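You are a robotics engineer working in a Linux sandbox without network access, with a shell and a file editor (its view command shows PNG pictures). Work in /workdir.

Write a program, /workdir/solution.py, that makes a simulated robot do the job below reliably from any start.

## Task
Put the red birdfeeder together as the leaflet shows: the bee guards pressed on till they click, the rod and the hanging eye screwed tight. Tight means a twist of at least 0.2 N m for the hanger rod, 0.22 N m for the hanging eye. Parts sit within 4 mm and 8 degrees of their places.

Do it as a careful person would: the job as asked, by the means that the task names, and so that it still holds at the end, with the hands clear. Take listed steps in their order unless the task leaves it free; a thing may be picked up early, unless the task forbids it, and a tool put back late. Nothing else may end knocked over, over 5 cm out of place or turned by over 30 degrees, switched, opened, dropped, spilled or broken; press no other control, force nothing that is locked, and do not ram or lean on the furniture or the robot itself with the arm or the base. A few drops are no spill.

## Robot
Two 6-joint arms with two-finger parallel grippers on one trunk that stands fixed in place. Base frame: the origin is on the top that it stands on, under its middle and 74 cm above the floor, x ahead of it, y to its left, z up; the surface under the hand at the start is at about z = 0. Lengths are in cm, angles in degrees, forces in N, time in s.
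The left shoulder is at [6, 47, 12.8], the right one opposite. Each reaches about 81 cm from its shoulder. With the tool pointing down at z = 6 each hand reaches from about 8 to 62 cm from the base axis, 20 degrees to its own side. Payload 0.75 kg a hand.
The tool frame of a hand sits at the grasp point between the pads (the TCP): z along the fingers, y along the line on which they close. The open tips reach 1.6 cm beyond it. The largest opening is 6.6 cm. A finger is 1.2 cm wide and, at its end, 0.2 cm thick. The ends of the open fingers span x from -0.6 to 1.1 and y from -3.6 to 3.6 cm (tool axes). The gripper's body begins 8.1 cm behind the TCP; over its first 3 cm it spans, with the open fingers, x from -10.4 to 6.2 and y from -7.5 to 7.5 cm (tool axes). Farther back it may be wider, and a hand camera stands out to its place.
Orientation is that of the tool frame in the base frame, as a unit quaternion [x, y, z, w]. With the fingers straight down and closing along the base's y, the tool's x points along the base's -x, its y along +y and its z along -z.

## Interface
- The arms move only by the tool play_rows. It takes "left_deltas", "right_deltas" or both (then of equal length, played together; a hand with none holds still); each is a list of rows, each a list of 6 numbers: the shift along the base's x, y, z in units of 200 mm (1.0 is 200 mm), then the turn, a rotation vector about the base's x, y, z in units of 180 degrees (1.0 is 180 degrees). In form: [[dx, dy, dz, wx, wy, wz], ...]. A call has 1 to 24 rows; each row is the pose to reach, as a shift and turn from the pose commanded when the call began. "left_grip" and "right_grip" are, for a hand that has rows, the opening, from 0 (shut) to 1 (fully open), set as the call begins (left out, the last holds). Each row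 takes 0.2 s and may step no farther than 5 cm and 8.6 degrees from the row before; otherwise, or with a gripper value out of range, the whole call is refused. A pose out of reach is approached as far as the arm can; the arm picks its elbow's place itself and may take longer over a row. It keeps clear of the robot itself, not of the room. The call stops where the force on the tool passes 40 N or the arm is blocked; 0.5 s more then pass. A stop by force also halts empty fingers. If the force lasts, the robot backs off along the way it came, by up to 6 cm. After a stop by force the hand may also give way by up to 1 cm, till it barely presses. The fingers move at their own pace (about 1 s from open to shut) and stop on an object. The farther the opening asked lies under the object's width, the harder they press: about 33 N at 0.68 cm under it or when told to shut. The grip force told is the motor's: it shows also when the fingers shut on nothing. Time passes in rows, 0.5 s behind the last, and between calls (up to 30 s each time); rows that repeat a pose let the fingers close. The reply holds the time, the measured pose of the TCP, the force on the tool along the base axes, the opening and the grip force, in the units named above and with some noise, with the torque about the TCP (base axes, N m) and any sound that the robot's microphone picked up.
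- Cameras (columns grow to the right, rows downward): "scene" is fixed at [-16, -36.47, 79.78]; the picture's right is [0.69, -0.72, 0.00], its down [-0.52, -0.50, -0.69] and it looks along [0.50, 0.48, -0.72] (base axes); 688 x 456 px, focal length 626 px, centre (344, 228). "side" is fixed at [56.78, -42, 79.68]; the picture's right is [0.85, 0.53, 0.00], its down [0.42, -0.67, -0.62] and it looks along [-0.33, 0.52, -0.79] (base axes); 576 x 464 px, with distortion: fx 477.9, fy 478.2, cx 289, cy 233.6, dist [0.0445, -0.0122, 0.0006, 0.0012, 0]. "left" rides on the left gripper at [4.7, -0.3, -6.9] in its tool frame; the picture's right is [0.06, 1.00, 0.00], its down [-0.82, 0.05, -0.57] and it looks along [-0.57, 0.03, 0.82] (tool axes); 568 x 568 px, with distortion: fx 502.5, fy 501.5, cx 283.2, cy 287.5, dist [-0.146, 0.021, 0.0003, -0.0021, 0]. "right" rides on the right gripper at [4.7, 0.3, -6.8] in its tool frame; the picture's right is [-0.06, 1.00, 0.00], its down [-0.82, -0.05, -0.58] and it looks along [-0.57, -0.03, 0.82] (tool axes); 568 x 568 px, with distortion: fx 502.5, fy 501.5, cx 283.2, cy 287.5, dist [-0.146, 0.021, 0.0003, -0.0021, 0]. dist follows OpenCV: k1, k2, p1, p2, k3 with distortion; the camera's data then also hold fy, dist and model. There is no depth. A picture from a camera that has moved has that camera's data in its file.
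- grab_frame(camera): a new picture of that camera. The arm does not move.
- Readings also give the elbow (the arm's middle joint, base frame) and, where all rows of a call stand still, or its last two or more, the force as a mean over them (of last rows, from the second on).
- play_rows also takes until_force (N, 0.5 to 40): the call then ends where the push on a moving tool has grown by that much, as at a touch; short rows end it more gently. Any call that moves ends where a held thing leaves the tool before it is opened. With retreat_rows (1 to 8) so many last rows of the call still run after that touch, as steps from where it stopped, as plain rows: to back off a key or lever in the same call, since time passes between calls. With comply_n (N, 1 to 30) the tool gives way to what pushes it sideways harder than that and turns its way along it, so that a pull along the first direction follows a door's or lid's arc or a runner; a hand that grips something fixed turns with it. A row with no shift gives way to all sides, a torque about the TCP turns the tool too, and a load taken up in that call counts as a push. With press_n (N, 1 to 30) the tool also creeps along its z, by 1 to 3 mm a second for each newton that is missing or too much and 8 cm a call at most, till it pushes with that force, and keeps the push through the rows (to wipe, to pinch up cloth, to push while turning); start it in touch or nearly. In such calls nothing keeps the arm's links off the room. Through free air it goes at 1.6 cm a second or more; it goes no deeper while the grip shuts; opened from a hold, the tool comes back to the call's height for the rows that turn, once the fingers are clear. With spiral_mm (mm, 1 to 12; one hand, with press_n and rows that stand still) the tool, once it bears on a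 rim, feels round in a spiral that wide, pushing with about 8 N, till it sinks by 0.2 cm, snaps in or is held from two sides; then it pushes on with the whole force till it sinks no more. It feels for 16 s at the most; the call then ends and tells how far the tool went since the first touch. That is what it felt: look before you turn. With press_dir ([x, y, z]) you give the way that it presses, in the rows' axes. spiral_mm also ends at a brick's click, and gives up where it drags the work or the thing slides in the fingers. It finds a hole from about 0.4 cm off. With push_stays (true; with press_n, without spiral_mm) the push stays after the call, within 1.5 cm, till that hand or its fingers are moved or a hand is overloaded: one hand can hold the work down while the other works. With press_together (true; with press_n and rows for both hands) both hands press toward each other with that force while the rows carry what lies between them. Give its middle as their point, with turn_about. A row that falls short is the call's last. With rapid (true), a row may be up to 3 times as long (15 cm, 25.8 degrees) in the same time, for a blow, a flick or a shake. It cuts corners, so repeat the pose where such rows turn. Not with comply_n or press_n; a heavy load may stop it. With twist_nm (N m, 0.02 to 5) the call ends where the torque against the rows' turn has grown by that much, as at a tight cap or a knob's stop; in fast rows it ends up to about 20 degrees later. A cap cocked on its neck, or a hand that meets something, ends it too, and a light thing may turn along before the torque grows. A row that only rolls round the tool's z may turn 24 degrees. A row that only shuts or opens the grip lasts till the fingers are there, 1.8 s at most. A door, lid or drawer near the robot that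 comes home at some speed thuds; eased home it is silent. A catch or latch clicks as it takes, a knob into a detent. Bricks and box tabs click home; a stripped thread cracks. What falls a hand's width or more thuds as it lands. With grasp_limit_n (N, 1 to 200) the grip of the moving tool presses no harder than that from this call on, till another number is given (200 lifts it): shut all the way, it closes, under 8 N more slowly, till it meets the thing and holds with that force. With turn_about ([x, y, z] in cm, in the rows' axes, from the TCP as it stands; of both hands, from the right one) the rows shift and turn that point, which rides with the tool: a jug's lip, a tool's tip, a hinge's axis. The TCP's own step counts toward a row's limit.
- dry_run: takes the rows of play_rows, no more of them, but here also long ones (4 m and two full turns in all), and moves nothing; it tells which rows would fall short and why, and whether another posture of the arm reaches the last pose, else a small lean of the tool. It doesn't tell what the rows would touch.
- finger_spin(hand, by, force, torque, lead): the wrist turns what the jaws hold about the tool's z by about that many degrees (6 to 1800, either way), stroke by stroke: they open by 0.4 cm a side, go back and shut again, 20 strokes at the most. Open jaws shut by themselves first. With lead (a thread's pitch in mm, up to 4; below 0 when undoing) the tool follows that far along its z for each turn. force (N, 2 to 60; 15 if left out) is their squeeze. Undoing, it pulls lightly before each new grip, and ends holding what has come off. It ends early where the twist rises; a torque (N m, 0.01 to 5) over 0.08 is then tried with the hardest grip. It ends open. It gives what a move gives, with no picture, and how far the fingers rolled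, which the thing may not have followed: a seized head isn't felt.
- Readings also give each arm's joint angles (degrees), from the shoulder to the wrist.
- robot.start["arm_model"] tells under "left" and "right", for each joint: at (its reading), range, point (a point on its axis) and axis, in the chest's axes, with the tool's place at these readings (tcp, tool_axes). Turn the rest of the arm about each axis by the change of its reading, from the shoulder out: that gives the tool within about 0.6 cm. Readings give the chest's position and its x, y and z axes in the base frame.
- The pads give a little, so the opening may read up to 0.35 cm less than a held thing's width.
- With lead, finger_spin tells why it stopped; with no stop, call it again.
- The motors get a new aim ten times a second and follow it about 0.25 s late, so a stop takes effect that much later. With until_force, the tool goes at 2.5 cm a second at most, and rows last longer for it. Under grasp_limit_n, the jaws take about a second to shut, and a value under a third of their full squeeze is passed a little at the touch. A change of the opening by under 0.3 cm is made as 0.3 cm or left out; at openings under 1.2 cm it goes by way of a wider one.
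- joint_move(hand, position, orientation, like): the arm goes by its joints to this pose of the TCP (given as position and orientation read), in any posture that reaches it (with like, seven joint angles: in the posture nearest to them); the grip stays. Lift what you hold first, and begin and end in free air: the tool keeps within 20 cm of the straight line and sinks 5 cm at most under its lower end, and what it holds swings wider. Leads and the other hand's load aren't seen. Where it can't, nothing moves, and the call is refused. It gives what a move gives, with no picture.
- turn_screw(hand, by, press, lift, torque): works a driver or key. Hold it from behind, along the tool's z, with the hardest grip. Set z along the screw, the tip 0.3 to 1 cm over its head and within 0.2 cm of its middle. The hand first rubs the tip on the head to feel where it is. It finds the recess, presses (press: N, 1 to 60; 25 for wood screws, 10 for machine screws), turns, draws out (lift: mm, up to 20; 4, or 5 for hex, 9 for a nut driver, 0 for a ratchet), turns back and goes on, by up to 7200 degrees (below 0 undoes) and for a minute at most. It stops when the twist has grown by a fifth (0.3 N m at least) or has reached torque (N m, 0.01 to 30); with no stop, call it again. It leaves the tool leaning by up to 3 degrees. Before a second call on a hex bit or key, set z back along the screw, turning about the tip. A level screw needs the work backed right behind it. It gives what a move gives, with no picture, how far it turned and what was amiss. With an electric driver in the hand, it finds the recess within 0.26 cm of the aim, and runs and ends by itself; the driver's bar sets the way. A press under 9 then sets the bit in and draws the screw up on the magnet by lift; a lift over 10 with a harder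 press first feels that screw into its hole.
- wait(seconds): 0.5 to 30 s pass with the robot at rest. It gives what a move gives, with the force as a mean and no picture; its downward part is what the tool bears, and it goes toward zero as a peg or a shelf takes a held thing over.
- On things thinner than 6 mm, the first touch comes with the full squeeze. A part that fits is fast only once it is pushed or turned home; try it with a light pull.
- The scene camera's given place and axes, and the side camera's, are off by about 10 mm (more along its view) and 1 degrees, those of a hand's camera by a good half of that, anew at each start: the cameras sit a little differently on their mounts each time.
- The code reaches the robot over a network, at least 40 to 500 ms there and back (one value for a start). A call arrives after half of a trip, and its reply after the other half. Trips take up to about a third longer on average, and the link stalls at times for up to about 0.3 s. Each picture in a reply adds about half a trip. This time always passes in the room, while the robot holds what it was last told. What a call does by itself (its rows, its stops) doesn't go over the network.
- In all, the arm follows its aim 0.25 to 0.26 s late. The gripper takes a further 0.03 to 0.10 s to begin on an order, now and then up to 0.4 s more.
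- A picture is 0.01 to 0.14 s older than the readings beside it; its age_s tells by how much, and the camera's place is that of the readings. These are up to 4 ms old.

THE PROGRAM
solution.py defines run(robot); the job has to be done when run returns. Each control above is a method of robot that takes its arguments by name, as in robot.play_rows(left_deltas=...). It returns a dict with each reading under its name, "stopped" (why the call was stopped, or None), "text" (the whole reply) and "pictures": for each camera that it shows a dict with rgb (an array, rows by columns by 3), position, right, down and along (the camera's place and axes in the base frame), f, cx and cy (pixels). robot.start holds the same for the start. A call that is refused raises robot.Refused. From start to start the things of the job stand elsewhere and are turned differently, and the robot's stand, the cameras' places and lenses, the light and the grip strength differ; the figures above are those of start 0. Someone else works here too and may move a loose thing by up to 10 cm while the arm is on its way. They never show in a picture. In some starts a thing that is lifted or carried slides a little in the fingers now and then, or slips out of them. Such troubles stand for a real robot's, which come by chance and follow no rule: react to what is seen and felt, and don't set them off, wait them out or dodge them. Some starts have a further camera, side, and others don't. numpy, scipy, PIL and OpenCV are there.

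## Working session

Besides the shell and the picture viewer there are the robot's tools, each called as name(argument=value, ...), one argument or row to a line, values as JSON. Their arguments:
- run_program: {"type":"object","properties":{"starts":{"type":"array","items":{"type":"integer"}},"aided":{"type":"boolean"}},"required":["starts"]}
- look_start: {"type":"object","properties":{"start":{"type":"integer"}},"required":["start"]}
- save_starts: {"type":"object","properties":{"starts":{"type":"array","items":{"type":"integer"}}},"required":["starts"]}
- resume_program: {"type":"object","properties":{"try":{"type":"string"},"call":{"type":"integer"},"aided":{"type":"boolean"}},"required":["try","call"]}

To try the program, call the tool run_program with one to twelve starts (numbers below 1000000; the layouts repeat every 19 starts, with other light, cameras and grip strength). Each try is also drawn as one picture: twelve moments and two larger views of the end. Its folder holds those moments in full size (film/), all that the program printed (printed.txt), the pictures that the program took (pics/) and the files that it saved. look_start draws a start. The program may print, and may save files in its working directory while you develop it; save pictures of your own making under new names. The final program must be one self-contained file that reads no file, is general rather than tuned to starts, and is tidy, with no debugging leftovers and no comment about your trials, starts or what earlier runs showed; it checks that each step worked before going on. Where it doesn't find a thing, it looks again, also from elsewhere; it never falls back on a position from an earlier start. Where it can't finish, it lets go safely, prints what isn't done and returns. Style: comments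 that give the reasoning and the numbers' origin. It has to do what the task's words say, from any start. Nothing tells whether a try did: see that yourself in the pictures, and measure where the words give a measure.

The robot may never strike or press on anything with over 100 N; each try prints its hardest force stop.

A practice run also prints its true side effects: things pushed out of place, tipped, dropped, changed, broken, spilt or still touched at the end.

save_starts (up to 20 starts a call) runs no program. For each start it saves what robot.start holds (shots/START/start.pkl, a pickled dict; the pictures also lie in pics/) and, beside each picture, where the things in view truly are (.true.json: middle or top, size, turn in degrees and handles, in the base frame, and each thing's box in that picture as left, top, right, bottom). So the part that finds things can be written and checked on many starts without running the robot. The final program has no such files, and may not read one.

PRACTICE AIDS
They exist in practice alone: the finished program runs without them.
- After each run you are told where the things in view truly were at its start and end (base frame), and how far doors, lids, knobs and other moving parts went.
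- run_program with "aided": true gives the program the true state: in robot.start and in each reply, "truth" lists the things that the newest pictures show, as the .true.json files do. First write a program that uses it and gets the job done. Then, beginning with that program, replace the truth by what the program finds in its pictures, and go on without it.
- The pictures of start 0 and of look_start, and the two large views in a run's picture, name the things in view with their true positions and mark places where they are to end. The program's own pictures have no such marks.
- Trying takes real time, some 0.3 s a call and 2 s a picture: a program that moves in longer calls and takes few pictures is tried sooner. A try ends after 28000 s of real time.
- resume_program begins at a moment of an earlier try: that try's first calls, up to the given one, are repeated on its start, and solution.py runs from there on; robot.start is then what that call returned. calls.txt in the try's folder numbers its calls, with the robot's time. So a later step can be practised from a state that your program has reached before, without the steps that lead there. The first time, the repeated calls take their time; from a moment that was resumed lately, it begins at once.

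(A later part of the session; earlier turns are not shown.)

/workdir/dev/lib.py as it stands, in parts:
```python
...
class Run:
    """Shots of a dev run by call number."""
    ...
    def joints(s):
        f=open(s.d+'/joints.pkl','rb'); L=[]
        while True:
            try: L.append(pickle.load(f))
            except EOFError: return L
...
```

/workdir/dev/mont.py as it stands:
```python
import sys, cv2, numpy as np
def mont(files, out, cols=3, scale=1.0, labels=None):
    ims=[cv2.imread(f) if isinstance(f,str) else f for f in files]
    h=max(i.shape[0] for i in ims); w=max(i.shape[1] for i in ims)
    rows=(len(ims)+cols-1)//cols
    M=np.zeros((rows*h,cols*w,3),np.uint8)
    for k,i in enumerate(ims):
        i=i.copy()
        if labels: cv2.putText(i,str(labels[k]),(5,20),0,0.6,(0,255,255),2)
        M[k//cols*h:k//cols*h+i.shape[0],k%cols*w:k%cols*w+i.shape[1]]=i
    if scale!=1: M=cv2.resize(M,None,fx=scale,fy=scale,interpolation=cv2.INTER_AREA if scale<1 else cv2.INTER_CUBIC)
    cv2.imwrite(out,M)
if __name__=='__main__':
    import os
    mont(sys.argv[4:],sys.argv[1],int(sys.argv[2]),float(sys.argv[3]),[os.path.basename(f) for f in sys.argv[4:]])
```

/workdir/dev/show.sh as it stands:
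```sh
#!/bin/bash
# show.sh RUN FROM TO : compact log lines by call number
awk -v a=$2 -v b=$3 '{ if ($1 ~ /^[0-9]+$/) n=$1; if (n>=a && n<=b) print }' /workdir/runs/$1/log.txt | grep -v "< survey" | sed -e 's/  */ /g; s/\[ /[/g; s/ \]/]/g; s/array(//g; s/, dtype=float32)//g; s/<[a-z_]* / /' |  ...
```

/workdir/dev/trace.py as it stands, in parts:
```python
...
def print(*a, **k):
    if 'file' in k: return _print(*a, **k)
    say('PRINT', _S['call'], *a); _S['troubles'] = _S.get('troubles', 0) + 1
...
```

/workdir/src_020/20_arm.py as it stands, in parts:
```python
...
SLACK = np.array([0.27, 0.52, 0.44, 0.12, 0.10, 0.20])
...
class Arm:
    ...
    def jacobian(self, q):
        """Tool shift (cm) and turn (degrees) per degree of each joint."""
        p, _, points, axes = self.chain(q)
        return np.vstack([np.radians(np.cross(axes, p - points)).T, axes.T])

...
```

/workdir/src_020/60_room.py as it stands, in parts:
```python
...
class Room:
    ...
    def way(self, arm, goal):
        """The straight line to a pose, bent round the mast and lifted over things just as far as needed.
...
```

```bash
cd /workdir && cat src/80_job.py; cat dev/trace.py
```

```text
# -------------------------------------------------------------------- the job

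@dataclass
class Seat:
    """How a kind of part goes onto the feeder. The heights were measured with the fingers."""
    target: Kind            # what it is put over
    foot: float             # the height of the part's foot once it is on
    home: float = None      # and once it is screwed home
    lean: tuple = (-24, 24)         # how far the hand may lean
    sight: tuple = (-0.25, 0, 1)    # a line of sight past the held part, in the tool frame

    @property
    def top(self):
        return self.target.height


# Leaning back, the camera could not see past the cover; leaning more with a guard, the tips would meet its flower.
SEATS = {COVER: Seat(POST, 2.6, lean=(0, 8), sight=(-1.66, 0, 1)),
         FLOWER: Seat(PEG, 3.8),
         GUARD: Seat(PEG, 4.7, lean=(-16, 16)),
         ROD: Seat(STUD, 6.1, 5.5, lean=(0, 0), sight=(-0.21, 0, 1)),
         MOAT: Seat(ROD_TOP, 12.7, sight=(-0.24, 0.35, 1)),
         EYE: Seat(ROD_TIP, 15.6, 15.3, lean=(0, 0))}
SEATS[KNURL] = SEATS[ROD]
# An upright hand reaches over the rod's top up to 52 cm from its shoulder; the feeder may yet slide.
WORK_REACH = 50.5
# The reading of the twist holds 0.06 N m of the wrist's own friction and 0.02 N m of noise.
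# This leaves about 0.29 N m in the thread, a third more than the eye needs.
TIGHT = 0.35
TIP = np.array([0.3, 0, 1.6])       # the middle of the shut fingertips, in the tool frame
UPRIGHT = AXES[LEANS == 0][0]


class Job(Hands):
    def __init__(self, robot):
        super().__init__(robot)
        self.pegs = None        # their places, and how many parts each one bears, while that is sure
        self.first_peg = 0.0    # its bearing, by which the pegs keep their order while the cover turns a little
        self.pressed = 0        # the guards are pressed in that order

    @property
    def dish(self):
        return max(self.candidates(DISH), key=lambda part: part.sightings)

    @property
    def main(self):
        """The arm that does the screwing."""
        return self.nearest(self.dish.place)

    def inspect(self, arm):
        """Look at the feeder from above, while it has no rod: where it is, and what is on it."""
        dish = self.dish
        shot = self.regard(arm, dish.place + 5 * UP, 22)
        covered = COVER.shows(shot, dish.place + SEATS[COVER].foot * UP) > 0.8
        middle = (STUD if covered else POST).measure(shot, dish.place, 1.5)
        if not middle:
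            dish.sightings = 0
            raise Trouble("the feeder isn't where it was")
        dish.place = middle.place
        self.loose[COVER.name] = int(not covered)
        if not covered:
            return
        # The five pegs stand 5 cm from the middle. Each has a dark dot on top, unless a guard hides it.
        # Glare makes the red cover as pale as a flower, but only a flower has an edge.
        round_about = dish.place + circle(5.0, 0, 360)
        pale = shot.rgb[..., 2] / (shot.rgb[..., 0] + 0.1) * ramp(shot.rgb[..., 0], 0.35, 0.5)

        def around(image, r, z):
            return shot.read(shot.project(round_about[:, None] + circle(r, z, 16)), image)

        flower = np.median(around(pale, 1.25, 4.9) - around(pale, 2.05, 4.9), 1)
        guard = around(shot.tint("yellow"), 0.4, 6.4).mean(1)
        dot = (around(shot.tint("dim"), 0.07, PEG.height) - around(shot.tint("dim"), 0.27, PEG.height)).mean(1)
        best = (flower + guard + 2 * dot).reshape(5, 72).sum(0).argmax()
        self.first_peg += wrap(best - self.first_peg, 72)
        pegs = (round(self.first_peg) + 72 * np.arange(5)) % 360
        parts = np.where(guard[pegs] > 0.25, 2, flower[pegs] > 0.25)
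        DBG.append(('pegs', flower[pegs], guard[pegs], dot[pegs]))
        if (dot[pegs][parts == 0] > 0.08).sum() < (parts == 0).sum() - 2:
            raise Trouble("the cover's pegs aren't to be seen")
        self.pegs = round_about[pegs], parts
        self.loose[FLOWER.name], self.loose[GUARD.name] = (parts < 1).sum(), (parts < 2).sum()

    def lookout(self, arm, kind, place, R, held):
        """Where the TCP has to be for the camera to see a place of the feeder past the held part."""
        seat = SEATS[kind]
        sight, camera = R @ seat.sight, R @ arm.camera[0]
        z = self.room.top + 1.2 - held[..., 2:] + camera[..., 2:]
        return place + seat.top * UP + sight * (z - seat.top) / sight[..., 2:] - camera

    def fits(self, arm, kind, places, without):
        """The cost of setting a part on the feeder, by place, lean and yaw."""
        shape, places, without = hand(kind.opening, kind), places[:, None, None], [self.dish, *without]
        seated = places + SEATS[kind].foot * UP + grasp(kind, AXES)
        poses = [seated, seated + hover(kind, AXES), self.lookout(arm, kind, places, AXES, -grasp(kind, AXES))]
        cost = np.max([self.room.cost(arm, p, AXES, shape, without) for p in poses], 0)
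        cost[:, (LEANS < SEATS[kind].lean[0]) | (LEANS > SEATS[kind].lean[1])] = np.inf
        return cost

    def routes(self, kind, places, part):
        """The arms that may set a part on the places, what that costs them, and what it costs from other spots."""
        arms = [self.main] if kind in (ROD, EYE) else self.arms
        fits = np.array([self.fits(arm, kind, places, [part]) for arm in arms])
        setting = fits.min((1, 3))[:, None, :, None]

        def onward(spots):
            cost = (np.array([self.room.holds(arm, kind, spots, [part]) for arm in arms]) + setting).min((0, 2))
            return np.minimum(cost, np.roll(cost, len(YAWS) // 2, 1)) if not kind.round else cost.min(1)[:, None] + 0 * YAWS

        return arms, fits, onward

    def fetch(self, kind, places):
        """Pick up a part with an arm that can set it on one of the places; gives the arm, place and axes.

        Where no arm can do both with ease, the part is first moved to a spot that suits.
        """
        parts, moved = self.candidates(kind), False
        while True:
            plans = []
            for part in parts:
                arms, fits, onward = self.routes(kind, places, part)
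                cost = np.array([self.room.grips(arm, part) for arm in arms]) + fits.min((1, 3))[..., None]
                # Far parts go first, while the pegs that their arm can reach are still free.
                rank = min(cost.min(), 99) if cost.min() > 4 else -apart(part.place, self.main.shoulder)
                plans.append((rank, part, cost, fits, onward))
            _, part, cost, fits, onward = min(plans, key=lambda plan: plan[0])
            if moved or cost.min() <= 4 or not self.carry(part, onward, cost.min() + 1):
                break
            parts, moved = [part], True
        if not np.isfinite(cost.min()):
            raise Trouble(f"no arm gets the {kind.name} to its place")
        a, lean, yaw = least(cost)
        place, second = least(fits[a, :, lean])
        self.pick(arms[a], part, AXES[lean, yaw])
        return arms[a], places[place], AXES[lean, second]

    def sight(self, arm, place, R):
        """Look past the held part at where it is to go; gives the top of that."""
        kind, seat = arm.load.kind, SEATS[arm.load.kind]
        self.travel(arm, self.lookout(arm, kind, place, R, R @ arm.held), R)
        shot = arm.look()
        yaw = arm.load.yaw + bearing(-R[:, 0]) - bearing(-arm.upright[:, 0])
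        held = kind.measure(shot, arm.spot(arm.held), 0.5, yaw, held=True)
        if not held or apart(held.place, arm.spot(arm.held)) > 0.15:
            raise Trouble(f"the {kind.name} has moved in the fingers")
        target = seat.target.measure(shot, place, 0.9)
        if not target:
            self.dish.sightings = 0
            raise Trouble(f"the {seat.target.name} isn't where it was")
        # The flat view past the cover can only confirm the place.
        return at_height(place if kind is COVER else target.place, seat.top)

    def insert(self, arm, target, R):
        """Lower the held part over the target; tells whether it went down to its seat."""
        def lower(z):       # a part that catches stays up, where the soft arm presses it with 9 N for each cm too far
            if arm.sink(arm.held, z - 0.2) > 0.55:
                arm.wiggle(target, arm.held)
            return abs(arm.spot(arm.held)[2] - z) < 0.4

        seat = SEATS[arm.load.kind]
        arm.approach(target, arm.held, R, 0.1)
        if seat.top - seat.foot > 1:
            lower(seat.top - 0.75)
            if arm.spot(arm.held)[2] > seat.top - 0.4:
                return False
        if seat.top - seat.foot > 2:        # too long a way for the shoulder's arc
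            arm.move(at_height(target, seat.foot + 0.3) - R @ arm.held, R, step=0.5, until_force=10)
        return lower(seat.foot)

    def mount(self, kind, places):
        """Set a part on one of the places; gives the arm, which still holds it."""
        arm, place, R = self.fetch(kind, places)
        self.pegs = None
        for _ in range(3):
            target = self.sight(arm, place, R)
            if self.insert(arm, target, R):
                self.loose[kind.name] -= 1
                self.room.top = max(self.room.top, SEATS[kind].foot + kind.height)
                if SEATS[kind].target is not PEG:
                    self.dish.place = at_height(target, 0)
                return arm
            arm.sink(arm.held, SEATS[kind].top + 1.2)
        raise Trouble(f"the {kind.name} doesn't go on")

    def return_to(self, arm, kind):
        """Take the open hand down to a part that already sits on its thread."""
        R = AXES[least(self.fits(arm, kind, self.dish.place[None], [])[0])]
        foot = self.dish.place + SEATS[kind].foot * UP
        self.travel(arm, foot + grasp(kind, R) + hover(kind, R), R, 6.6)
        seen = kind.measure(arm.look(), foot, 2.0)
        if not seen:
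            self.dish.sightings = 0
            raise Trouble(f"the {kind.name} isn't where it was")
        self.dish.place = at_height(seen.place, 0)
        R = R if kind.round else turn([0, 0, wrap(seen.yaw - bearing(-R[:, 0]), 180)]) @ R
        arm.approach(seen.place + kind.grip[1] * UP, kind.pad, R, 0.3, kind.opening)

    def regrip(self, arm, kind, foot):
        """Find the part on its thread between the open fingers, and close them squarely on it."""
        yaw = bearing(-arm.pose()[1][:, 0])
        seen = kind.measure(arm.look(), at_height(self.dish.place, foot), 0.8, yaw, held=True)
        if not seen:
            raise Trouble(f"the {kind.name} isn't between the fingers")
        self.dish.place = at_height(seen.place, 0)
        target, R = seen.place + kind.grip[1] * UP, tool_axes(yaw if kind.round else seen.yaw)
        if apart(target, arm.spot(kind.pad)) > 0.15 or np.linalg.norm(turn_of(R @ arm.pose()[1].T)[:2]) > 1.2:
            arm.approach(target, kind.pad, R, 0.1)
        if abs(arm.spot(kind.pad)[2] - target[2]) > 0.15:
            arm.sink(kind.pad, target[2])
        arm.grip(0)
        if abs(arm.width - kind.width) > 0.35:
            raise Trouble(f"the fingers didn't close on the {kind.name} as they should")

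    def tighten(self, arm):
        """Turn on in small steps and read the twist at rest; tells whether it gets tight in this stroke.

        Only the table's friction holds the feeder, with 0.02 N m for each N of push. That spares the
        thread; where the feeder turns along too early, the push is raised.
        """
        for push in (17, 21, 25):
            arm.bear(-push * UP)
            twists = []
            while len(twists) < 7 and arm.spin_left() > 5:
                arm.spin(5, step=2.5)
                twists.append(arm.torque[2])
                if twists[-1] > TIGHT + 0.03 or sum(twists[-2:]) > 2 * TIGHT:
                    return True
            if max(twists, default=0) < 0.12:
                break
        return False

    def screw(self, arm, kind):
        """Screw a part tight that sits on its thread: quick strokes run it down till the twist rises."""
        seat, turned = SEATS[kind], 0.0
        period = 10 if kind.round else 180      # the eye's ring has to pass between the fingers
        arm.load = None
        arm.grip(kind.opening)
        for _ in range(20):
            arm.spin(-((330 - arm.spin_left()) // period * period))
            self.regrip(arm, kind, max(seat.foot - turned / 3600, seat.home))        # the pitch is 1 mm
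            stroke = arm.spin_left()
            arm.bear(-12 * UP)
            snug = arm.spin(stroke, twist_nm=0.15)["stopped"] or arm.torque[2] > 0.17
            tight = snug and self.tighten(arm)
            turned += stroke - arm.spin_left()
            arm.ease()
            arm.grip(kind.opening)
            if tight:
                arm.move(arm.pose()[0] + hover(kind, arm.pose()[1]), step=2.0)
                return
        raise Trouble(f"the {kind.name} doesn't get tight")

    # The steps. Each starts from what is seen, so that it can be taken up again after any trouble.

    def place_dish(self):
        """Leave the dish where it is, unless no arm could work over the top of its rod there."""
        dish = self.dish
        if apart(dish.place, self.main.shoulder) > WORK_REACH:
            handy = self.nearest(self.candidates(COVER)[0].place)

            def onward(spots):
                far = [np.linalg.norm((spots - arm.shoulder)[:, :2], axis=1) for arm in self.arms]
                cost = np.min([np.where(f < WORK_REACH - 1, 3.0 * (arm is not handy), np.inf) for f, arm in zip(far, self.arms)], 0)
                return (cost + 0.5 * np.linalg.norm(spots - dish.place, axis=1))[:, None] + 0 * YAWS

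            if not self.carry(dish, onward, 20):
                raise Trouble("there is no room for the dish within reach")
        self.inspect(self.main)

    def fit_cover(self):
        if self.loose[COVER.name]:
            self.release(self.mount(COVER, self.dish.place[None]))
        self.inspect(self.main)
        if self.loose[COVER.name]:
            raise Trouble("the cover isn't on the dish")

    def fit_on_peg(self, kind, left):
        """Add flowers or guards till only so many are left."""
        under = [FLOWER, GUARD].index(kind)
        if not self.pegs:
            self.inspect(self.main)
        if self.loose[kind.name] > left:
            places, parts = self.pegs
            if under not in parts:
                raise Trouble(f"no peg is ready for a {kind.name}")
            arm = self.mount(kind, places[parts == under])
            self.release(arm)
            self.inspect(arm if apart(arm.shoulder, self.dish.place) < 60 else self.main)
        if self.loose[kind.name] > left:
            raise Trouble(f"the {kind.name} isn't on its peg")

    def press_guard(self):
        """Press the next guard with the shut fingertips till it clicks; between the pads it would slide first."""
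        if not self.pegs:
            self.inspect(self.main)
        foot = self.pegs[0][self.pressed] + SEATS[GUARD].foot * UP
        p = foot + (GUARD.height + 3.5) * UP - UPRIGHT @ TIP
        a, yaw = least([self.room.cost(arm, p, UPRIGHT, hand(0)) + 0.5 * (arm is not self.busy) for arm in self.arms])
        arm, R = self.arms[a], UPRIGHT[yaw]
        self.travel(arm, p[yaw], R, 0)
        guard = GUARD.measure(arm.look(), foot, 1.2)
        if not guard:
            raise Trouble("the bee guard isn't on its peg")
        top, clicks = guard.place + GUARD.height * UP, arm.clicks
        arm.approach(top, TIP, R, 0.12)
        arm.sink(TIP, top[2] - 0.2)
        # The push leans inward, since the pegs stand near the dish's tipping edge.
        way = unit(0.12 * unit(at_height(self.dish.place - top, 0)) - UP)
        for force in range(15, 60, 4):
            stopped = arm.push(force * way)["stopped"]
            # A call is stopped at 40 N, and the click takes 0.1 cm: tips that sink more have slid off.
            if arm.clicks > clicks or stopped or -arm.force @ way > 34 or arm.spot(TIP)[2] < top[2] - 0.5:
                break
        arm.ease()
        arm.sink(TIP, top[2] + 1)
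        if arm.clicks == clicks:
            raise Trouble("the bee guard didn't click")
        self.pressed += 1

    def screw_on(self, kind, handle):
        if self.loose[kind.name]:
            self.mount(kind, self.dish.place[None])
        else:
            self.return_to(self.main, handle)
        self.screw(self.busy, handle)

    def fit_moat(self):
        self.room.top = ROD_TOP.height
        if self.loose[MOAT.name]:
            arm = self.mount(MOAT, self.dish.place[None])
            self.release(arm)
            self.loose[MOAT.name] = int(MOAT.shows(arm.look(), self.dish.place + SEATS[MOAT].foot * UP) < 0.5)
        if self.loose[MOAT.name]:
            raise Trouble("the moat isn't on the rod")

    def fit_eye(self):
        part = self.loose[EYE.name] and self.candidates(EYE)[0]
        if part and part.kind is LYING_EYE:
            onward = self.routes(EYE, self.dish.place[None], part)[2]
            if not self.carry(part, onward, 9, stand=True):
                # Lay it down afresh, where the tilted hand has room for it.
                self.carry(part, lambda spots: self.room.holds(self.main, LYING_EYE, spots, [part], TILTED)[:, 0])
                if not self.carry(part, onward, stand=True):
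                    raise Trouble("there is no room to stand the eye up")
        self.screw_on(EYE, EYE)

    def recover(self):
        """Free the working hand, and find whatever has gone missing."""
        arm, self.pegs = self.busy, None
        if arm:
            if arm.strain.any():
                arm.ease()
            if arm.load:
                arm.grip(0)
            if arm.load and arm.width < 0.4:
                arm.load.place, arm.load.sightings = at_height(arm.spot(arm.held), 0), 0
                self.room.parts.append(arm.load)
                arm.load = None
            if not arm.load:
                arm.grip(min(arm.width + 2.2, 6.6))
            p, R = arm.pose()
            arm.move(arm.within_reach(p + 1.5 * UP, R))
            arm.reckon()
            if arm.load:
                self.put_aside(arm)
        for part in [part for part in self.room.parts if not part.sightings]:
            self.search(part.kind, part.place)

    def persist(self, step, *arguments):
        """Take a step, and take it up again after each trouble; tells whether it got done."""
        for attempt in range(8):
            try:
                if attempt:
                    self.recover()
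                step(*arguments)
                return True
            except (Trouble, self.arms[0].robot.Refused) as trouble:
                print(f"Trouble: {trouble}.")
        return False

    def finish(self):
        if self.busy:
            self.rest(self.busy)


def run(robot):
    job = Job(robot)
    steps = [("looking the table over", job.survey), ("the dish", job.place_dish), ("the cover", job.fit_cover),
             *[(f"{kind.name} {5 - left}", job.fit_on_peg, kind, left) for kind in (FLOWER, GUARD) for left in range(4, -1, -1)],
             *[(f"pressing bee guard {n}", job.press_guard) for n in range(1, 6)],
             ("the rod", job.screw_on, ROD, KNURL), ("the moat", job.fit_moat), ("the eye", job.fit_eye)]
    while steps and job.persist(*steps[0][1:]):
        steps.pop(0)
    if steps:
        print("Not done:", ", ".join(step[0] for step in steps))
        job.persist(job.recover)
    else:
        print("The feeder is put together.")
    job.persist(job.finish)


# ===== development only: logging and resuming =====
import pickle as _pk, sys as _sys, io as _io, zlib as _z, base64 as _b64, traceback as _tb, time as _time
np.set_printoptions(precision=2, suppress=True, linewidth=250)
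_f = open('log.txt', 'w'); _S = dict(call=0, clock=0, truth=[], all={}); _SHOTS = []; RESUME = None
_J = open('joints.pkl', 'wb'); SKIP = (); LIMIT = 1e9
def say(*a): print(*a, file=_f, flush=True)
_print = print
def print(*a, **k):
    if 'file' in k: return _print(*a, **k)
    say('PRINT', _S['call'], *a); _S['troubles'] = _S.get('troubles', 0) + 1
TROUBLES = 99
class _Enough(Exception): pass
class _Proxy:
    def __init__(s, r): s.r = r; s.start = r.start; s.Refused = r.Refused
    def __getattr__(s, n):
        def f(**k):
            _S['call'] += 1
            if _S['clock'] > LIMIT or _S.get('troubles', 0) > TROUBLES: raise _Enough()
            try: o = getattr(s.r, n)(**k)
            except s.Refused as e: say('   REFUSED', n, str(e)[:200]); raise
            _S['clock'] = o.get('clock', _S['clock'])
            if o.get('truth'): _S['truth'] = o['truth']
            return o
        return f
def _extra(o): return [l[:170] for l in o['text'].split('\n') if l.strip() and not l.startswith(('left_', 'right_', 'chest', 'clock', 'left joints', 'right joints'))]
_TN = {'dish': 'nectar dish', 'cover': 'feeder cover', 'flower': 'feeder flower', 'bee guard': 'bee guard', 'rod': 'hanger rod', 'moat': 'ant moat', 'eye': 'hanging eye'}
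def _tr(name, near):
    L = sorted([t for t in _S['truth'] if t['name'] == _TN.get(name)], key=lambda t: np.linalg.norm(np.array(t['centre']) - near))
    return 'T%s y%.0f t%.0f' % (np.array([*L[0]['centre'][:2], L[0]['foot_top_z'][0]]), L[0]['yaw'], L[0]['tilt']) if L else ''
def _who(n=2):
    fr = _sys._getframe(n); names = []
    while fr and len(names) < 2:
        if fr.f_code.co_name not in ('go', 'follow', 'move', 'g', 'f') and not fr.f_code.co_name.startswith('_'): names.append(fr.f_code.co_name)
        fr = fr.f_back
    return '<'.join(names)
_play0 = Arm.play
def _play(self, rows, opening=None, **k):
    c0, q0, t0 = self.command.copy(), self.q.copy(), _S['clock']
    o = _play0(self, rows, opening, **k); p, R = self.pose()
    _pk.dump(dict(call=_S['call'], side=self.side, who=_who(), c0=c0, q0=q0, rows=np.array(rows), c1=self.command.copy(), q1=self.q.copy(), rp=self.read_p, rR=self.read_R, F=self.force, T=self.torque, t0=t0, t1=_S['clock'], stopped=o['stopped']), _J); _J.flush()
    L = ('foot %s %s' % (self.spot(self.held), _tr(self.load.kind.name, self.spot(self.held)))) if self.load else ''
    say('  %d %.0f' % (_S['call'], _S['clock']), self.side[0], _who(), p, 'tl', np.round(R[:2, 2] * 57.3, 1), 'y%.0f' % bearing(-R[:, 0]), 'F', self.force, 'Tz%.2f' % self.torque[2], 'w%.2f' % self.width, L, k or '', *_extra(o))
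    return o
Arm.play = _play
_look0 = Arm.look
def _look(self):
    s = _look0(self); s.call = _S['call']
    _SHOTS.append(dict(call=_S['call'], tag=_who(), side=self.side, q=self.q.copy(), errors=self.errors.copy(), width=self.width, truth=_S['truth'],
                       load=self.load and (self.load.kind.name, self.load.yaw, self.held, self.upright)))
    _pk.dump(_SHOTS, open('shots.pkl', 'wb')); return s
Arm.look = _look
_meas0 = Kind.measure
def _meas(self, shot, guess, reach, yaw=None, held=False):
    DBG.clear(); r = _meas0(self, shot, guess, reach, yaw, held)
    if _sys._getframe(1).f_code.co_name != 'find':
        say('  MEAS', shot.call, _who(), self.name, 'held' * held, 'guess', np.array(guess), '->', None if r is None else (r.place - guess)[:2], '' if r is None or self.round else 'yaw %.0f/%.0f' % (r.yaw, yaw),
            ' '.join('%s:%s' % (d[1], ','.join('%.2f' % x for x in d[2:])) for d in DBG), _tr(self.name if self.name in _TN else 'dish', guess))
        _SHOTS[-1].setdefault('meas', []).append((next(k for k, v in globals().items() if v is self), np.array(guess), reach, yaw, held)); _pk.dump(_SHOTS, open('shots.pkl', 'wb'))
    return r
Kind.measure = _meas
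def _wrap(cls, name, show=None):
    f0 = getattr(cls, name)
    def g(self, *a, **k):
        say('>', name, _S['call'], *[x.side if isinstance(x, Arm) else x.name if isinstance(x, Kind) else '%s%s' % (x.kind.name, x.place) if isinstance(x, Part) else
                                     ('lean%.0f' % -np.degrees(np.arcsin(x[2, 0])) if x.shape == (3, 3) else x if x.shape == (3,) else '') if isinstance(x, np.ndarray) else '' for x in a])
        r = f0(self, *a, **k)
        if show: say('<', name, show(self, r))
        return r
    setattr(cls, name, g)
for _n in ('pick', 'put', 'sight', 'screw', 'return_to', 'recover', 'search'): _wrap(Job, _n)
for _n in ('insert', 'tighten'): _wrap(Job, _n, lambda s, r: r)
_wrap(Job, 'inspect', lambda s, r: (s.pegs and s.pegs[1], DBG[-1:] if s.pegs else ''))
_wrap(Job, 'survey', lambda s, r: ([a.errors for a in s.arms], [(p.kind.name, p.place[:2], p.sightings) for p in s.room.parts]))
_cal0 = calibrate
def calibrate(*a):
    r = _cal0(*a); say('CAL', r); return r
class _P(_pk.Pickler):
    def persistent_id(s, o):
        if isinstance(o, _Proxy): return 'robot'
        if isinstance(o, Kind) or (isinstance(o, type) and o in (Arm, Room, Part, Job)): return next(k for k, v in globals().items() if v is o)
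_persist0 = Job.persist
def _persist(self, step, *a):
    _S['step'] = _S.get('step', -1) + 1
    if RESUME and _S['step'] < RESUME[0]: return True
    if RESUME and _S['step'] == RESUME[0]:
        rb = self.arms[0].robot; u = _pk.Unpickler(_io.BytesIO(_z.decompress(_b64.b64decode(RESUME[2])))); u.persistent_load = lambda k: rb if k == 'robot' else globals()[k]
        vars(self).update(u.load()); _S['call'] = RESUME[1]
    if STOP is not None and _S['step'] >= STOP or _S['step'] in SKIP: return True
    b = _io.BytesIO(); _P(b).dump(vars(self)); open('state_%02d_%d.z' % (_S['step'], _S['call']), 'wb').write(_z.compress(b.getvalue()))
    if SKIP and step.__name__ == 'press_guard': self.pressed = int(self.pegs[1].argmax())
    say('STEP', _S['step'], step.__name__, 'call', _S['call'], 'clock', _S['clock'])
    return _persist0(self, step, *a)
Job.persist = _persist
STOP = None
_run0 = run
def run(robot):
    if RESUME: robot.start.update(_pk.loads(_z.decompress(_b64.b64decode(RESUME[3]))))
    _pk.dump({k: ({c: {x: y for x, y in p.items() if x != 'rgb'} for c, p in v.items()} if k == 'pictures' else v) for k, v in robot.start.items()}, open('start.pkl', 'wb'))
    try: _run0(_Proxy(robot))
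    except _Enough: say('PRINT ENOUGH')
    except Exception: say(_tb.format_exc()); raise
    say('END', _S['call'], _S['clock'])
```

```bash
cd /workdir && cat dev/t48.py; cat dev/sum.sh; cat dev/sh2.sh; cat dev/mock.py | head -70; ls runs | tail -30
```

```text
from lib import *
rows=[]
for n in range(31,41):
    r=Run(f'020_start{n}')
    for j in r.joints():
        if j['who'].startswith('travel') and not j['stopped']:
            a=r.A[j['side']]; p,R,P,A=a.chain(j['q1']); way=np.r_[[j['c0']],j['rows']]
            # direction of last motion through a play operator
            tr=np.zeros(6)
            for u,v in zip(way,way[1:]): tr=np.clip(tr+(v-u)/np.array([.3,.6,.5,.15,.15,.2]),-1,1)
            tau=lambda x:np.cross(x-P,-UP)*A
            f=[tau(x).sum(1) for x in (P[2],P[4],p)]
            rows.append((n,j['side'],j['c1']-j['q1'],tr,np.array(f)))
for k in (0,1,2,3,4):
    y=np.array([x[2][k] for x in rows]); t=np.array([x[3][k] for x in rows]); F=np.array([x[4][:,k] for x in rows])
    g={0:F[:,2]*0,1:(F[:,0]+F[:,1]+0.5*F[:,2])/100,2:(F[:,1]+0.5*F[:,2])/50,3:F[:,2]/10,4:F[:,2]/10}[k]
    N=np.array([x[0]*2+(x[1]=='left') for x in rows]); D=(N[:,None]==np.unique(N))*1.
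    for name,X in (('t',[t,t*0+1]),('t,g',[t,g,t*0+1]),('t,t|g|,g',[t,t*abs(g),g,t*0+1])):
        X=np.array(X).T; b=np.linalg.lstsq(X,y,rcond=None)[0]; X2=np.c_[X,D*t[:,None],D*g[:,None]]; b2=np.linalg.lstsq(X2,y,rcond=None)[0]
        print('J%d'%(k+1),name,b,'sd %.2f'%(y-X@b).std(),'per-start sd %.2f'%(y-X2@b2).std(),'g range',np.percentile(g,[2,98]))
#!/bin/bash
# sum.sh RUNNO : steps with clocks, and troubles
for d in /workdir/runs/$1_start*; do echo -n "${d##*start}: "; grep "STEP\|PRINT\|< insert False\|< tighten\|REFUSED\|Error\|stopped.*\(passed\|block\)" $d/log.txt | awk '/^STEP/{ if ($2==1||$2==3||$2==8||$2==13||$2>=18) printf "[%s@%s]", $2, $5; next} /insert/{printf " miss"; next} /tighten/{printf " t%s", substr($3,1,1); next} {sub("PRINT ",""); sub("Trouble: ",""); printf " {%s}", $0}' | cut -c1-${2:-700}; echo; done
#!/bin/bash
/workdir/dev/show.sh $1 $2 $3 260 | sed 's/ tl / /; s/Tz[-0-9.]* //; s/{.*}//; s/ guess / /; s/ y[-0-9]* t\([0-9]*\) *$/ t\1/' | grep -v "${4:-XXXX}" | cut -c1-${5:-170}
# kinematic dry run of the planner on the true layouts
from lib import *
from lay import layout
import lib, time, traceback
K={'nectar dish':DISH,'feeder cover':COVER,'feeder flower':FLOWER,'bee guard':GUARD,'hanger rod':ROD,'ant moat':MOAT,'hanging eye':LYING_EYE}
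class Refused(Exception): pass
def play(self,commands,opening=None,**k):
    if opening is not None: self.width=opening if opening>0 else J.want
    q0=self.command
    for q in commands:
        n=int(np.abs(q-q0).max()/4)+1
        for s in range(1,n+1): check(self,q0+(q-q0)*s/n)
        q0=q
    self.command=np.array(commands[-1]); self.q=self.command.copy(); self.read_p,self.read_R=self.chain(self.q)[:2]
    ST['rows']+=len(commands)+3
    return dict(stopped=None,text='heard: snap')
def check(arm,q):
    p,R=arm.chain(q)[:2]; sh=hand(arm.width); P=p+sh[:,:3]@R.T; r=sh[:,3]
    for t in CL:
        c=np.array(t['centre'])
        if 'leaflet' in t['name']:
            n=heading(t['yaw']+90); u=(P-c)@n+9.65; v=abs((P-c)@np.cross(UP,n))-21
            g=np.maximum.reduce([P[:,2]/1.73-u-r,v-r,P[:,2]-26.5]).min()
        else: g=np.maximum(np.hypot(*(P-c)[:,:2].T)-min(t['size'][:2])/2-r,P[:,2]-t['size'][2]).min()
        if g<ST['gap'][0]: ST["gap"]=(round(float(g),1),t['name'],ST['step'])
    g=(np.hypot(*P[:,:2].T)-3-r).min()
    if g<ST['mast'][0]: ST["mast"]=(round(float(g),1),ST['step'])
    ST['q5']=min(ST['q5'],abs(q[4]))
Arm.play=play; Arm.reckon=lambda s:None; Arm.look=lambda s:None; Arm.bear=lambda s,f:None; Arm.push=lambda s,f:(setattr(s,'clicks',s.clicks+1),dict(stopped=None))[1]; Kind.shows=lambda *a:2
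lib.SLACK[:]=0; CH=Room.chart; Room.chart=lambda s,x:None
Kind.measure=lambda s,shot,g,reach,yaw=None,held=False:Part(s,np.array(g,float),yaw or 0.)
def lean_of(R): return int(round(-np.degrees(np.arcsin(R[2,0]))))
class M(Job):
    def survey(s):
        for a in s.arms: s.rest(a)
        for t in T:
            if t['name'] in K and all(apart(p.place,t['centre'])>1 for p in s.room.parts): s.room.parts.append(Part(K[t['name']],at_height(t['centre'],0),t['yaw']-90,1,2))
        s.state=np.zeros(5,int)
        if N<12: CH(s.room,[x for x in load(N+19)[1] if x.tag=='s'])
        else:
            g=np.mgrid[LOW[0]:HIGH[0]:CELL,LOW[1]:HIGH[1]:CELL,:1].transpose(1,2,3,0)[:,:,0]; s.room.bare[:]=1
            for t in CL:
                d=g-t['centre']
                if 'leaflet' in t['name']: n=heading(t['yaw']+90); s.room.bare[(d@n>-9.65)&(abs(d@np.cross(UP,n))<21)]=0
                else: s.room.bare[np.hypot(d[...,0],d[...,1])<min(t['size'][:2])/2]=0
            CH(s.room,[])
        for k in s.kinds: assert len(s.known(k))==s.loose[k.name],k.name
    def inspect(s,arm):
        s.regard(arm,s.dish.place+5*UP,22); s.pegs=s.dish.place+circle(5,0,5)@turn([0,0,17*N]).T,s.state.copy()
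    def pick(s,arm,part,R):
        s.want=part.kind.width; ST['step']=part.kind.name; O.append('%s%s%s'%(arm.side[0].upper(),part.kind.name[:2],'%+d'%lean_of(R) if lean_of(R) else '')); ST['n']+=1; super().pick(arm,part,R)
    def put(s,arm,spot,R,**k): O[-1]+='>(%d,%d)'%tuple(spot[:2]); super().put(arm,spot,R,**k)
    def insert(s,arm,t,R):
        if arm.load.kind in(FLOWER,GUARD): s.state[np.linalg.norm(s.dish.place+circle(5,0,5)@turn([0,0,17*N]).T-t,axis=1).argmin()]+=1
        return super().insert(arm,t,R)
    def screw(s,arm,kind):
        arm.load=None; s.want=kind.width; arm.grip(kind.opening); s.regrip(arm,kind,SEATS[kind].home); arm.spin(arm.spin_left()); arm.spin(-330); arm.spin(165); arm.grip(kind.opening); arm.move(arm.pose()[0] + hover(kind, arm.pose()[1]))
    def persist(s,step,*a):
        try: step(*a); return True
        except Trouble as e: O.append('TROUBLE '+str(e)); traceback.print_exc(limit=-3) if len(sys.argv)==2 else 0; return False
def mk(robot):
    global J; J=M(robot); return J
lib.Job=mk
for N in [int(a) for a in sys.argv[1:]] or range(19):
    T=layout(N); CL=[t for t in T if t['name'] not in K]; O=[]; ST=dict(gap=(99,),mast=(99,),step='',rows=0,n=0,q5=99)
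    if not any('leaflet' in t['name'] for t in CL): ST['noleaf']=1
    t0=time.time(); lib.print=lambda *a:None
    try: lib.run(types.SimpleNamespace(start=pickle.load(open(f'/workdir/shots/{N}/start.pkl','rb')),Refused=Refused))
    except AssertionError as e: O.append('missing %s'%e)
    print(N,ST['n'],ST['gap'],ST['mast'],'q5 %d'%ST['q5'],ST['rows'],'%.0fs'%(time.time()-t0),*O,flush=True)
015_start28
015_start29
015_start30
016_start19
016_start25
017_start19
017_start20
017_start22
017_start24
017_start27
017_start29
018_start21
018_start22
018_start23
018_start26
018_start28
018_start30
019_start21
020_start31
020_start32
020_start33
020_start34
020_start35
020_start36
020_start37
020_start38
020_start39
020_start40
021_start38
022_start38
```

```bash
cd /workdir/dev && cat > t49.py <<'E'
from lib import *
rows=[]
for n in range(31,41):
    r=Run(f'020_start{n}')
    for j in r.joints():
        if j['who'].startswith('travel') and not j['stopped']:
            a=r.A[j['side']]; way=np.r_[[j['c0']],j['rows']]
            tr=np.zeros(6)
            for u,v in zip(way,way[1:]): tr=np.clip(tr+(v-u)/np.array([.3,.6,.5,.15,.15,.2]),-1,1)
            J=a.jacobian(j['q1']); J0=a.jacobian(j['q0'])
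            rows.append((j['who'],j['c1']-j['q1'],j['c0']-j['q0'],tr,J[2],J0[2],n))
lag=np.array([x[1] for x in rows]); tr=np.array([x[3] for x in rows]); Z=np.array([x[4] for x in rows]); Z0=np.array([x[5] for x in rows])
W=np.array([x[0] for x in rows]); N=np.array([x[6] for x in rows])
# absolute model: lag = trail*SLACK + a*Jz + b
pred=np.zeros_like(lag)
for k in range(6):
    X=np.c_[Z[:,k],np.ones(len(Z))]; y=lag[:,k]-tr[:,k]*SLACK[k]; b=np.linalg.lstsq(X,y,rcond=None)[0]; print(k,b,(y-X@b).std(), np.percentile(Z[:,k],[2,98]))
    pred[:,k]=X@b+tr[:,k]*SLACK[k]
ez=((pred-lag)*Z).sum(1)
for w in np.unique(W): print(w,(W==w).sum(),np.percentile(ez[W==w],[0,2,16,50,84,98,100]))
for n in np.unique(N): print(n,ez[N==n].mean(),ez[N==n].std())
E
OMP_NUM_THREADS=1 python3 t49.py; grep -h "travel<sight" ../runs/020_start*/log.txt | grep foot | sed 's/.*foot \[\([^]]*\)\].*/\1/' | awk '$3<12{print $3}' | sort -n | awk '{a[NR]=$1} END{print NR,a[1],a[2],a[3],a[int(NR*.16)],a[int(NR/2)],a[int(NR*.84)],a[NR]}'
```

```text
0 [ 0.   -0.02] 0.18989197997469348 [0. 0.]
1 [ 1.08 -0.09] 0.3153972780475913 [-1.05 -0.36]
2 [ 0.4  -0.42] 0.4887689496040176 [-0.62 -0.37]
3 [1.14 0.02] 0.17738841287406543 [-0.05  0.04]
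4 [ 0.92 -0.03] 0.3756675709434234 [-0.1   0.15]
5 [-112.74   -0.04] 0.2697589509675244 [-0.  0.]
travel<pick 168 [-0.41 -0.26 -0.09  0.07  0.24  0.91  1.22]
travel<press_guard 45 [-0.41 -0.38 -0.17 -0.    0.1   0.37  1.06]
travel<put 31 [-1.05 -0.7  -0.37 -0.06  0.17  0.39  0.42]
travel<regard 330 [-0.76 -0.38 -0.17 -0.03  0.09  0.3   0.43]
travel<rest 225 [-0.43 -0.27 -0.11  0.01  0.12  0.95  1.33]
travel<sight 143 [-0.63 -0.56 -0.35 -0.1   0.17  0.75  0.77]
travel<survey 160 [-0.31 -0.22 -0.12 -0.02  0.13  0.23  0.35]
31 0.03301066919282805 0.2781039470193058
32 -0.02513236386570155 0.3231485685901161
33 -0.00876770087346368 0.23755842733434449
34 -0.013089434437372866 0.23979719706653022
35 0.016477423712507325 0.2606047882564836
36 -0.018407571513976147 0.1987467336273357
37 -0.010147208445316282 0.22001447480864375
38 0.014753495755118725 0.1208419135847256
39 -0.022159921614910167 0.28938578039195334
40 -0.014041021953505203 0.23494331243331087
124 6.48 6.65 6.67 7.78 8.24 8.6 9.02
```

```bash
cd /workdir && for n in 31 32 33 34 35 36 37 39 40; do echo -n "$n: "; grep "heard" runs/020_start$n/log.txt | sed 's/.* [lr] \([a-z_<]*\) .* F \[\([^]]*\)\].*heard/\1 \2 heard/' | awk '{printf "%s:%.0f:%s ", substr($1,1,5), $4, $6}'; echo; done; grep -n "STEP 1[3-8]" runs/020_start31/log.txt; grep -B4 -A3 "stopped" runs/020_start31/log.txt | grep press_guard | cut -c1-260
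```

```text
31: push<:28:snap push<:24:snap push<:29:snap push<:1:snap push<:25:snap 
32: push<:30:snap push<:29:snap push<:26:snap push<:27:snap push<:15:snap 
33: push<:28:snap push<:24:snap push<:25:snap push<:32:snap push<:19:snap 
34: push<:21:snap push<:22:snap push<:17:snap push<:20:snap push<:18:snap 
35: push<:13:snap push<:17:snap push<:21:snap push<:32:snap push<:24:snap 
36: push<:25:snap push<:26:snap push<:28:snap push<:19:snap push<:26:snap 
37: push<:31:snap push<:22:snap push<:18:snap push<:14:snap push<:30:snap 
39: push<:22:snap push<:26:snap push<:27:snap push<:18:snap push<:17:snap 
40: push<:14:snap push<:23:snap push<:13:snap push<:17:snap push<:21:snap 
375:STEP 13 press_guard call 301 clock 431.0
389:STEP 14 press_guard call 314 clock 448.3
403:STEP 15 press_guard call 327 clock 463.4
418:STEP 16 press_guard call 341 clock 480.9
434:STEP 17 press_guard call 356 clock 500.3
447:STEP 18 screw_on call 368 clock 515.4
  348 489 l push<press_guard [29.94  5.48  8.  ] tl [0.  0.4] y-60 F [-0.9  0.4 18.5] Tz0.01 w0.00  
  349 491 l push<press_guard [29.98  5.51  7.96] tl [0.  0.3] y-60 F [-1.1 -0.6 20.6] Tz0.03 w0.00  
  350 493 l push<press_guard [30.06  5.55  7.93] tl [0.  0.4] y-60 F [-1.8 -1.6 28.5] Tz0.01 w0.00  
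  351 494 l push<press_guard [30.06  5.54  7.92] tl [0.  0.3] y-60 F [-2.9 -0.1 30.6] Tz0.01 w0.00  
  352 496 l push<press_guard [30.06  5.55  7.92] tl [-0.1  0.3] y-60 F [-0.5 -0.4  1.2] Tz0.00 w0.02   heard: snap stops so far: 1, the hardest at 40 N stopped in row 5 (left hand): the force on the tool passed its limit at 40 N (the readings are from after th
  353 497 l ease<press_guard [30.04  5.59  7.98] tl [-0.2  0.5] y-60 F [-0.4  0.2 -2.1] Tz0.03 w0.00   stops so far: 1, the hardest at 40 N
  354 498 l sink<press_guard [30.12  5.44  9.31] tl [ 0.5 -0.8] y-60 F [ 0.8 -0.4 -0.9] Tz-0.01 w0.00   stops so far: 1, the hardest at 40 N
  355 499 l sink<press_guard [30.11  5.38  9.34] tl [ 0.5 -0.9] y-60 F [-1.4  1.8 -1.1] Tz0.01 w0.00   stops so far: 1, the hardest at 40 N
```

```bash
cd /workdir && for n in 31 32 33 34 35 36 37 39 40; do echo -n "$n: "; awk '/^> screw/{printf " | %s:", $5} /spin<screw/ && /twist_nm/{match($0,/Tz[-0-9.]*/); printf " %s%s", substr($0,RSTART+2,RLENGTH-2), ($0~/stopped/)?"S":""} /^< tighten/{printf " %s", $3}' runs/020_start$n/log.txt; echo; done; ls runs/020_start31 | head -20; cat runs/020_start31/printed.txt | tail -5
```

```text
31:  | rod: 0.06 0.06 0.06 0.04 0.06 0.06 -0.09S False -0.15S True | eye: 0.08 0.07 0.05 0.09 0.04 0.18 False -0.14S True
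32:  | rod: 0.06 0.06 0.07 0.06 0.11 0.10 -0.12S True | eye: 0.08 0.09 0.08 0.10 0.08 0.14 -0.10S True
33:  | rod: 0.08 0.08 0.10 0.07 0.10 0.07 -0.12S True | eye: 0.09 0.11 0.08 0.10 0.15 0.11 -0.12S True
34:  | rod: 0.06 0.06 0.09 0.04 0.08 0.02 -0.10S False -0.15S True | eye: 0.07 0.08 0.11 0.08 0.08 0.10 -0.14S True
35:  | rod: 0.03 0.02 0.05 0.02 0.03 0.07 -0.11S False -0.13S True | eye: 0.04 0.09 0.08 0.06 0.08 0.08 -0.15S True
36:  | rod: 0.03 0.06 0.06 0.07 0.06 0.08 -0.15S False -0.11S True | eye: 0.08 0.08 0.07 0.08 0.08 0.08 -0.11S True
37:  | rod: 0.08 0.06 0.05 0.04 0.09 0.08 -0.09S False -0.06S True | eye: 0.05 0.11 0.06 0.07 0.01 0.05 -0.08S True
39:  | rod: 0.07 0.04 0.06 0.05 0.08 0.09 -0.13S True | eye: 0.08 0.03 0.05 0.07 0.07 0.08 -0.14S True
40:  | rod: 0.07 0.09 0.05 0.07 0.05 0.08 -0.02S True | eye: 0.01 0.09 0.06 0.04 0.06 0.10 -0.09S True
calls.txt
film
film.png
joints.pkl
log.txt
pics
printed.txt
shots.pkl
solution.py
start.pkl
state_00_0.z
state_01_37.z
state_02_40.z
state_03_65.z
state_04_91.z
state_05_115.z
state_06_140.z
state_07_162.z
state_08_184.z
state_09_207.z
```

```bash
cd /workdir && dev/sum.sh 020 1100; grep -n "left the\|leaves\|slipp" runs/0*/log.txt | cut -c1-420
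```

```text
31: [1@37][3@65][8@184][13@301] {  352 496 l push<press_guard [30.06  5.55  7.92] tl [-0.1  0.3] y-60 F [-0.5 -0.4  1.2] Tz0.00 w0.02   heard: snap stops so far: 1, the hardest at 40 N stopped in row 5 (left hand): the force on the tool passed its limit at 40 N (the readings are from after the stop); the commanded pose is now the measured one}[18@368] tF tT[19@464][20@488] {499 the eye didn't come along.} {532 the eye has moved in the fingers.} tF tT {630 The feeder is put together.}[21@630]

32: [1@37][3@79] {83 the flower isn't where it was.}[8@212][13@318][18@392] miss {415 the rod has moved in the fingers.} miss miss tT[19@556][20@585] tT {712 The feeder is put together.}[21@712]

33: [1@37][3@64][8@174][13@316][18@379] tT[19@489][20@508] tT {610 The feeder is put together.}[21@610]

34: [1@37][3@65] miss[8@205][13@320][18@381] tF tT[19@489][20@510] tT {622 The feeder is put together.}[21@622]

35: [1@47][3@86] {141 the peg isn't where it was.}[8@223] {278 the bee guard has moved in the fingers.}[13@351][18@410] tF tT[19@531][20@554] tT {660 The feeder is put together.}[21@660]

36: [1@37][3@64][8@200] {214 the bee guard has moved in the fingers.} {239 the bee guard has moved in the fingers.} {253 the bee guard isn't where it was.}[13@384][18@441] tF tT[19@555][20@580] tT {699 The feeder is put together.}[21@699]

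37: [1@37][3@61][8@176] {180 the bee guard isn't where it was.}[13@331][18@388] tF tT[19@505][20@529] tT {646 The feeder is put together.}[21@646]

38: [1@37][3@60] {185 the flower isn't on its peg.} {258 no flower is to be seen.} {331 no flower is to be seen.} {404 no flower is to be seen.} {477 no flower is to be seen.} {550 no flower is to be seen.} {623 no flower is to be seen.} {696 no flower is to be seen.} {696 Not done: flower 5, bee guard 1, bee guard 2, bee guard 3, bee guard 4, bee guard 5, pressing bee guard 1, pressing bee guard 2, pressing bee guard 3, pressing bee guard 4, pressing bee guard 5, the rod, the moat, the eye}[8@696]

39: [1@37][3@99][8@212] {256 the bee guard isn't where it was.}[13@329][18@391] tT[19@515][20@556] tT {679 The feeder is put together.}[21@679]

40: [1@37][3@63][8@176][13@306][18@358] {373 the rod has moved in the fingers.} tT[19@471][20@492] tT {617 The feeder is put together.}[21@617]

runs/018_start28/log.txt:414:  361 538 l travel<sight [34.17 25.41 10.7 ] tl [-0.7  0.3] y-43 F [-2.6  2.2 -0.6] Tz0.05 w0.00 foot [34.   25.51  7.8 ] T[34.7 30.1  0. ] y75 t0  stopped in row 7 (left hand): the held thing left the tool; the commanded pose is now the measured one
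runs/020_start31/log.txt:592:  499 708 r lift<pick [ 41.93 -20.89   3.75] tl [ -5.4 -29.7] y80 F [-0.1  0.4 -2.4] Tz-0.02 w0.00 foot [ 41.62 -22.21   1.68] T[ 41.5 -21.9  -0.3] y171 t90  stops so far: 1, the hardest at 40 N stopped in row 3 (right hand): the held thing left the tool; the commanded pose is now the measured one
```

```bash
cd /workdir && dev/sh2.sh 020_start38 168 187 "XXX" 230; sed -n 176,187p runs/020_start38/calls.txt | cut -c1-200
```

```text
 168 286 l approach [28.18 0.02 3.07] [0.3 -0.6] y-60 F [-0.5 -0.6 1.1] w5.49 
 169 288 l sink [28.07 0.17 2.3] [-0.1 -0.2] y-60 F [-1.9 2.4 0.2] w5.49 
 170 289 l sink [28.14 0.19 2.08] [-0.1 -0.1] y-60 F [-0.8 2.1 -0.1] w5.49 
 171 290 l grip [28.15 0.38 1.85] [-0.3 0.4] y-60 F [-1.9 4. 0.7] w3.27 
 MEAS 172 pick flower held [27.91 0.4 -0.] -> [0.15 0.09] held:0.77 T[28. 0.4 0.] t0
 173 292 l lift [28.2 0.22 3.71] [-0.2 0.3] y-60 F [0.3 -1.6 -1.2] w3.27 foot [28.12 0.39 1.87] T[28.1 0.2 1.9] t0
> sight 173 left [31.18 16.47 -0.] lean0
 174 295 l travel [32.82 15.43 10.05] [0.2 -0.3] y-45 F [1.4 -1.3 0.5] w3.27 foot [32.71 15.56 8.21] T[32.7 15.4 8.1] t1
 MEAS 175 sight flower held [32.72 15.57 8.16] -> [0.02 -0.01] held:0.60 T[32.7 15.4 8.1] t1
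 MEAS 175 sight peg [31.18 16.47 -0.] -> [-0.03 -0.] hole:0.52,0.92 probe:1000.00 T[27.6 19.8 0.] t0
> insert 175 left [31.15 16.46 5.4] lean0
 176 296 l approach [31.24 16.1 8.72] [1.2 -1.] y-45 F [2.1 -1.9 -1.] w3.27 foot [31.17 16.2 6.87] T[31.1 16.1 6.8] t2
 177 297 l sink [31.13 16.19 7.81] [0.6 -0.4] y-45 F [1. 0.4 1.9] w3.27 foot [31.04 16.32 5.97] T[31. 16.2 5.9] t1
 178 298 l aim [31.13 16.23 7.69] [0.5 -0.2] y-45 F [0.4 0.2 0.7] w3.27 foot [31.04 16.36 5.85] T[31. 16.2 5.8] t1
 179 299 l aim [31.23 16.26 7.64] [0.8 0.] y-45 F [-0.4 0.3 0.6] w3.27 foot [31.15 16.39 5.8] T[31.1 16.3 5.7] t1
 180 301 l sink [31.28 16.42 6.41] [0.1 1.3] y-46 F [0.8 -0.1 1.9] w3.27 foot [31.17 16.6 4.57] T[31.1 16.4 4.5] t1
 181 302 l sink [31.16 16.51 5.68] [-0.5 2.1] y-46 F [-0.5 0.6 5.3] w3.27 foot [31.03 16.71 3.84] T[31. 16.5 3.8] t2
 insert True
 182 303 l grip [31.21 16.68 5.46] [-0.8 2.6] y-45 F [-0.6 1.1 2.2] w5.46 foot [31.08 16.9 3.63] T[30.8 16.2 3.8] t0
 183 305 l release [31.13 16.22 10.7] [-0.8 2.1] y-45 F [-0.5 -1.3 -2.6] w5.46 
> inspect 183 left
 184 307 l travel [28.53 19.39 18.79] [-16.1 16.4] y-45 F [-3.2 2.6 -1.9] w6.57 
 MEAS 185 inspect stud [27.58 19.94 -0.] -> [0.4 0.97] body:0.77 probe:3.33 T[27.9 20.8 0.] t0
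 inspect ([1, 0, 0, 1, 1]), [('pegs', [0.67, -0.01, -0.03, 0.45, 0.68], [0., 0., 0., 0., 0.], [0.34, 0.3 , 0.22, 0.31, 0.33])])
PRINT 185 Trouble: the flower isn't on its peg.
> recover 185
 186 308 l grip [28.54 19.38 18.8] [-16.2 16.3] y-45 F [-1.7 2.5 -1.] w6.57 
 187 310 l recover [28.53 19.39 20.14] [-16.3 16.5] y-45 F [-0.2 -0.7 -2.8] w6.57 
> inspect 188 left
176 296.2 s play_rows
177 297.4 s play_rows
178 298.4 s play_rows
179 299.4 s play_rows
180 300.8 s play_rows
181 302.0 s play_rows
182 303.4 s play_rows
183 304.8 s play_rows
184 307.0 s play_rows
185 307.3 s grab_frame
186 308.5 s play_rows
187 309.5 s play_rows
```

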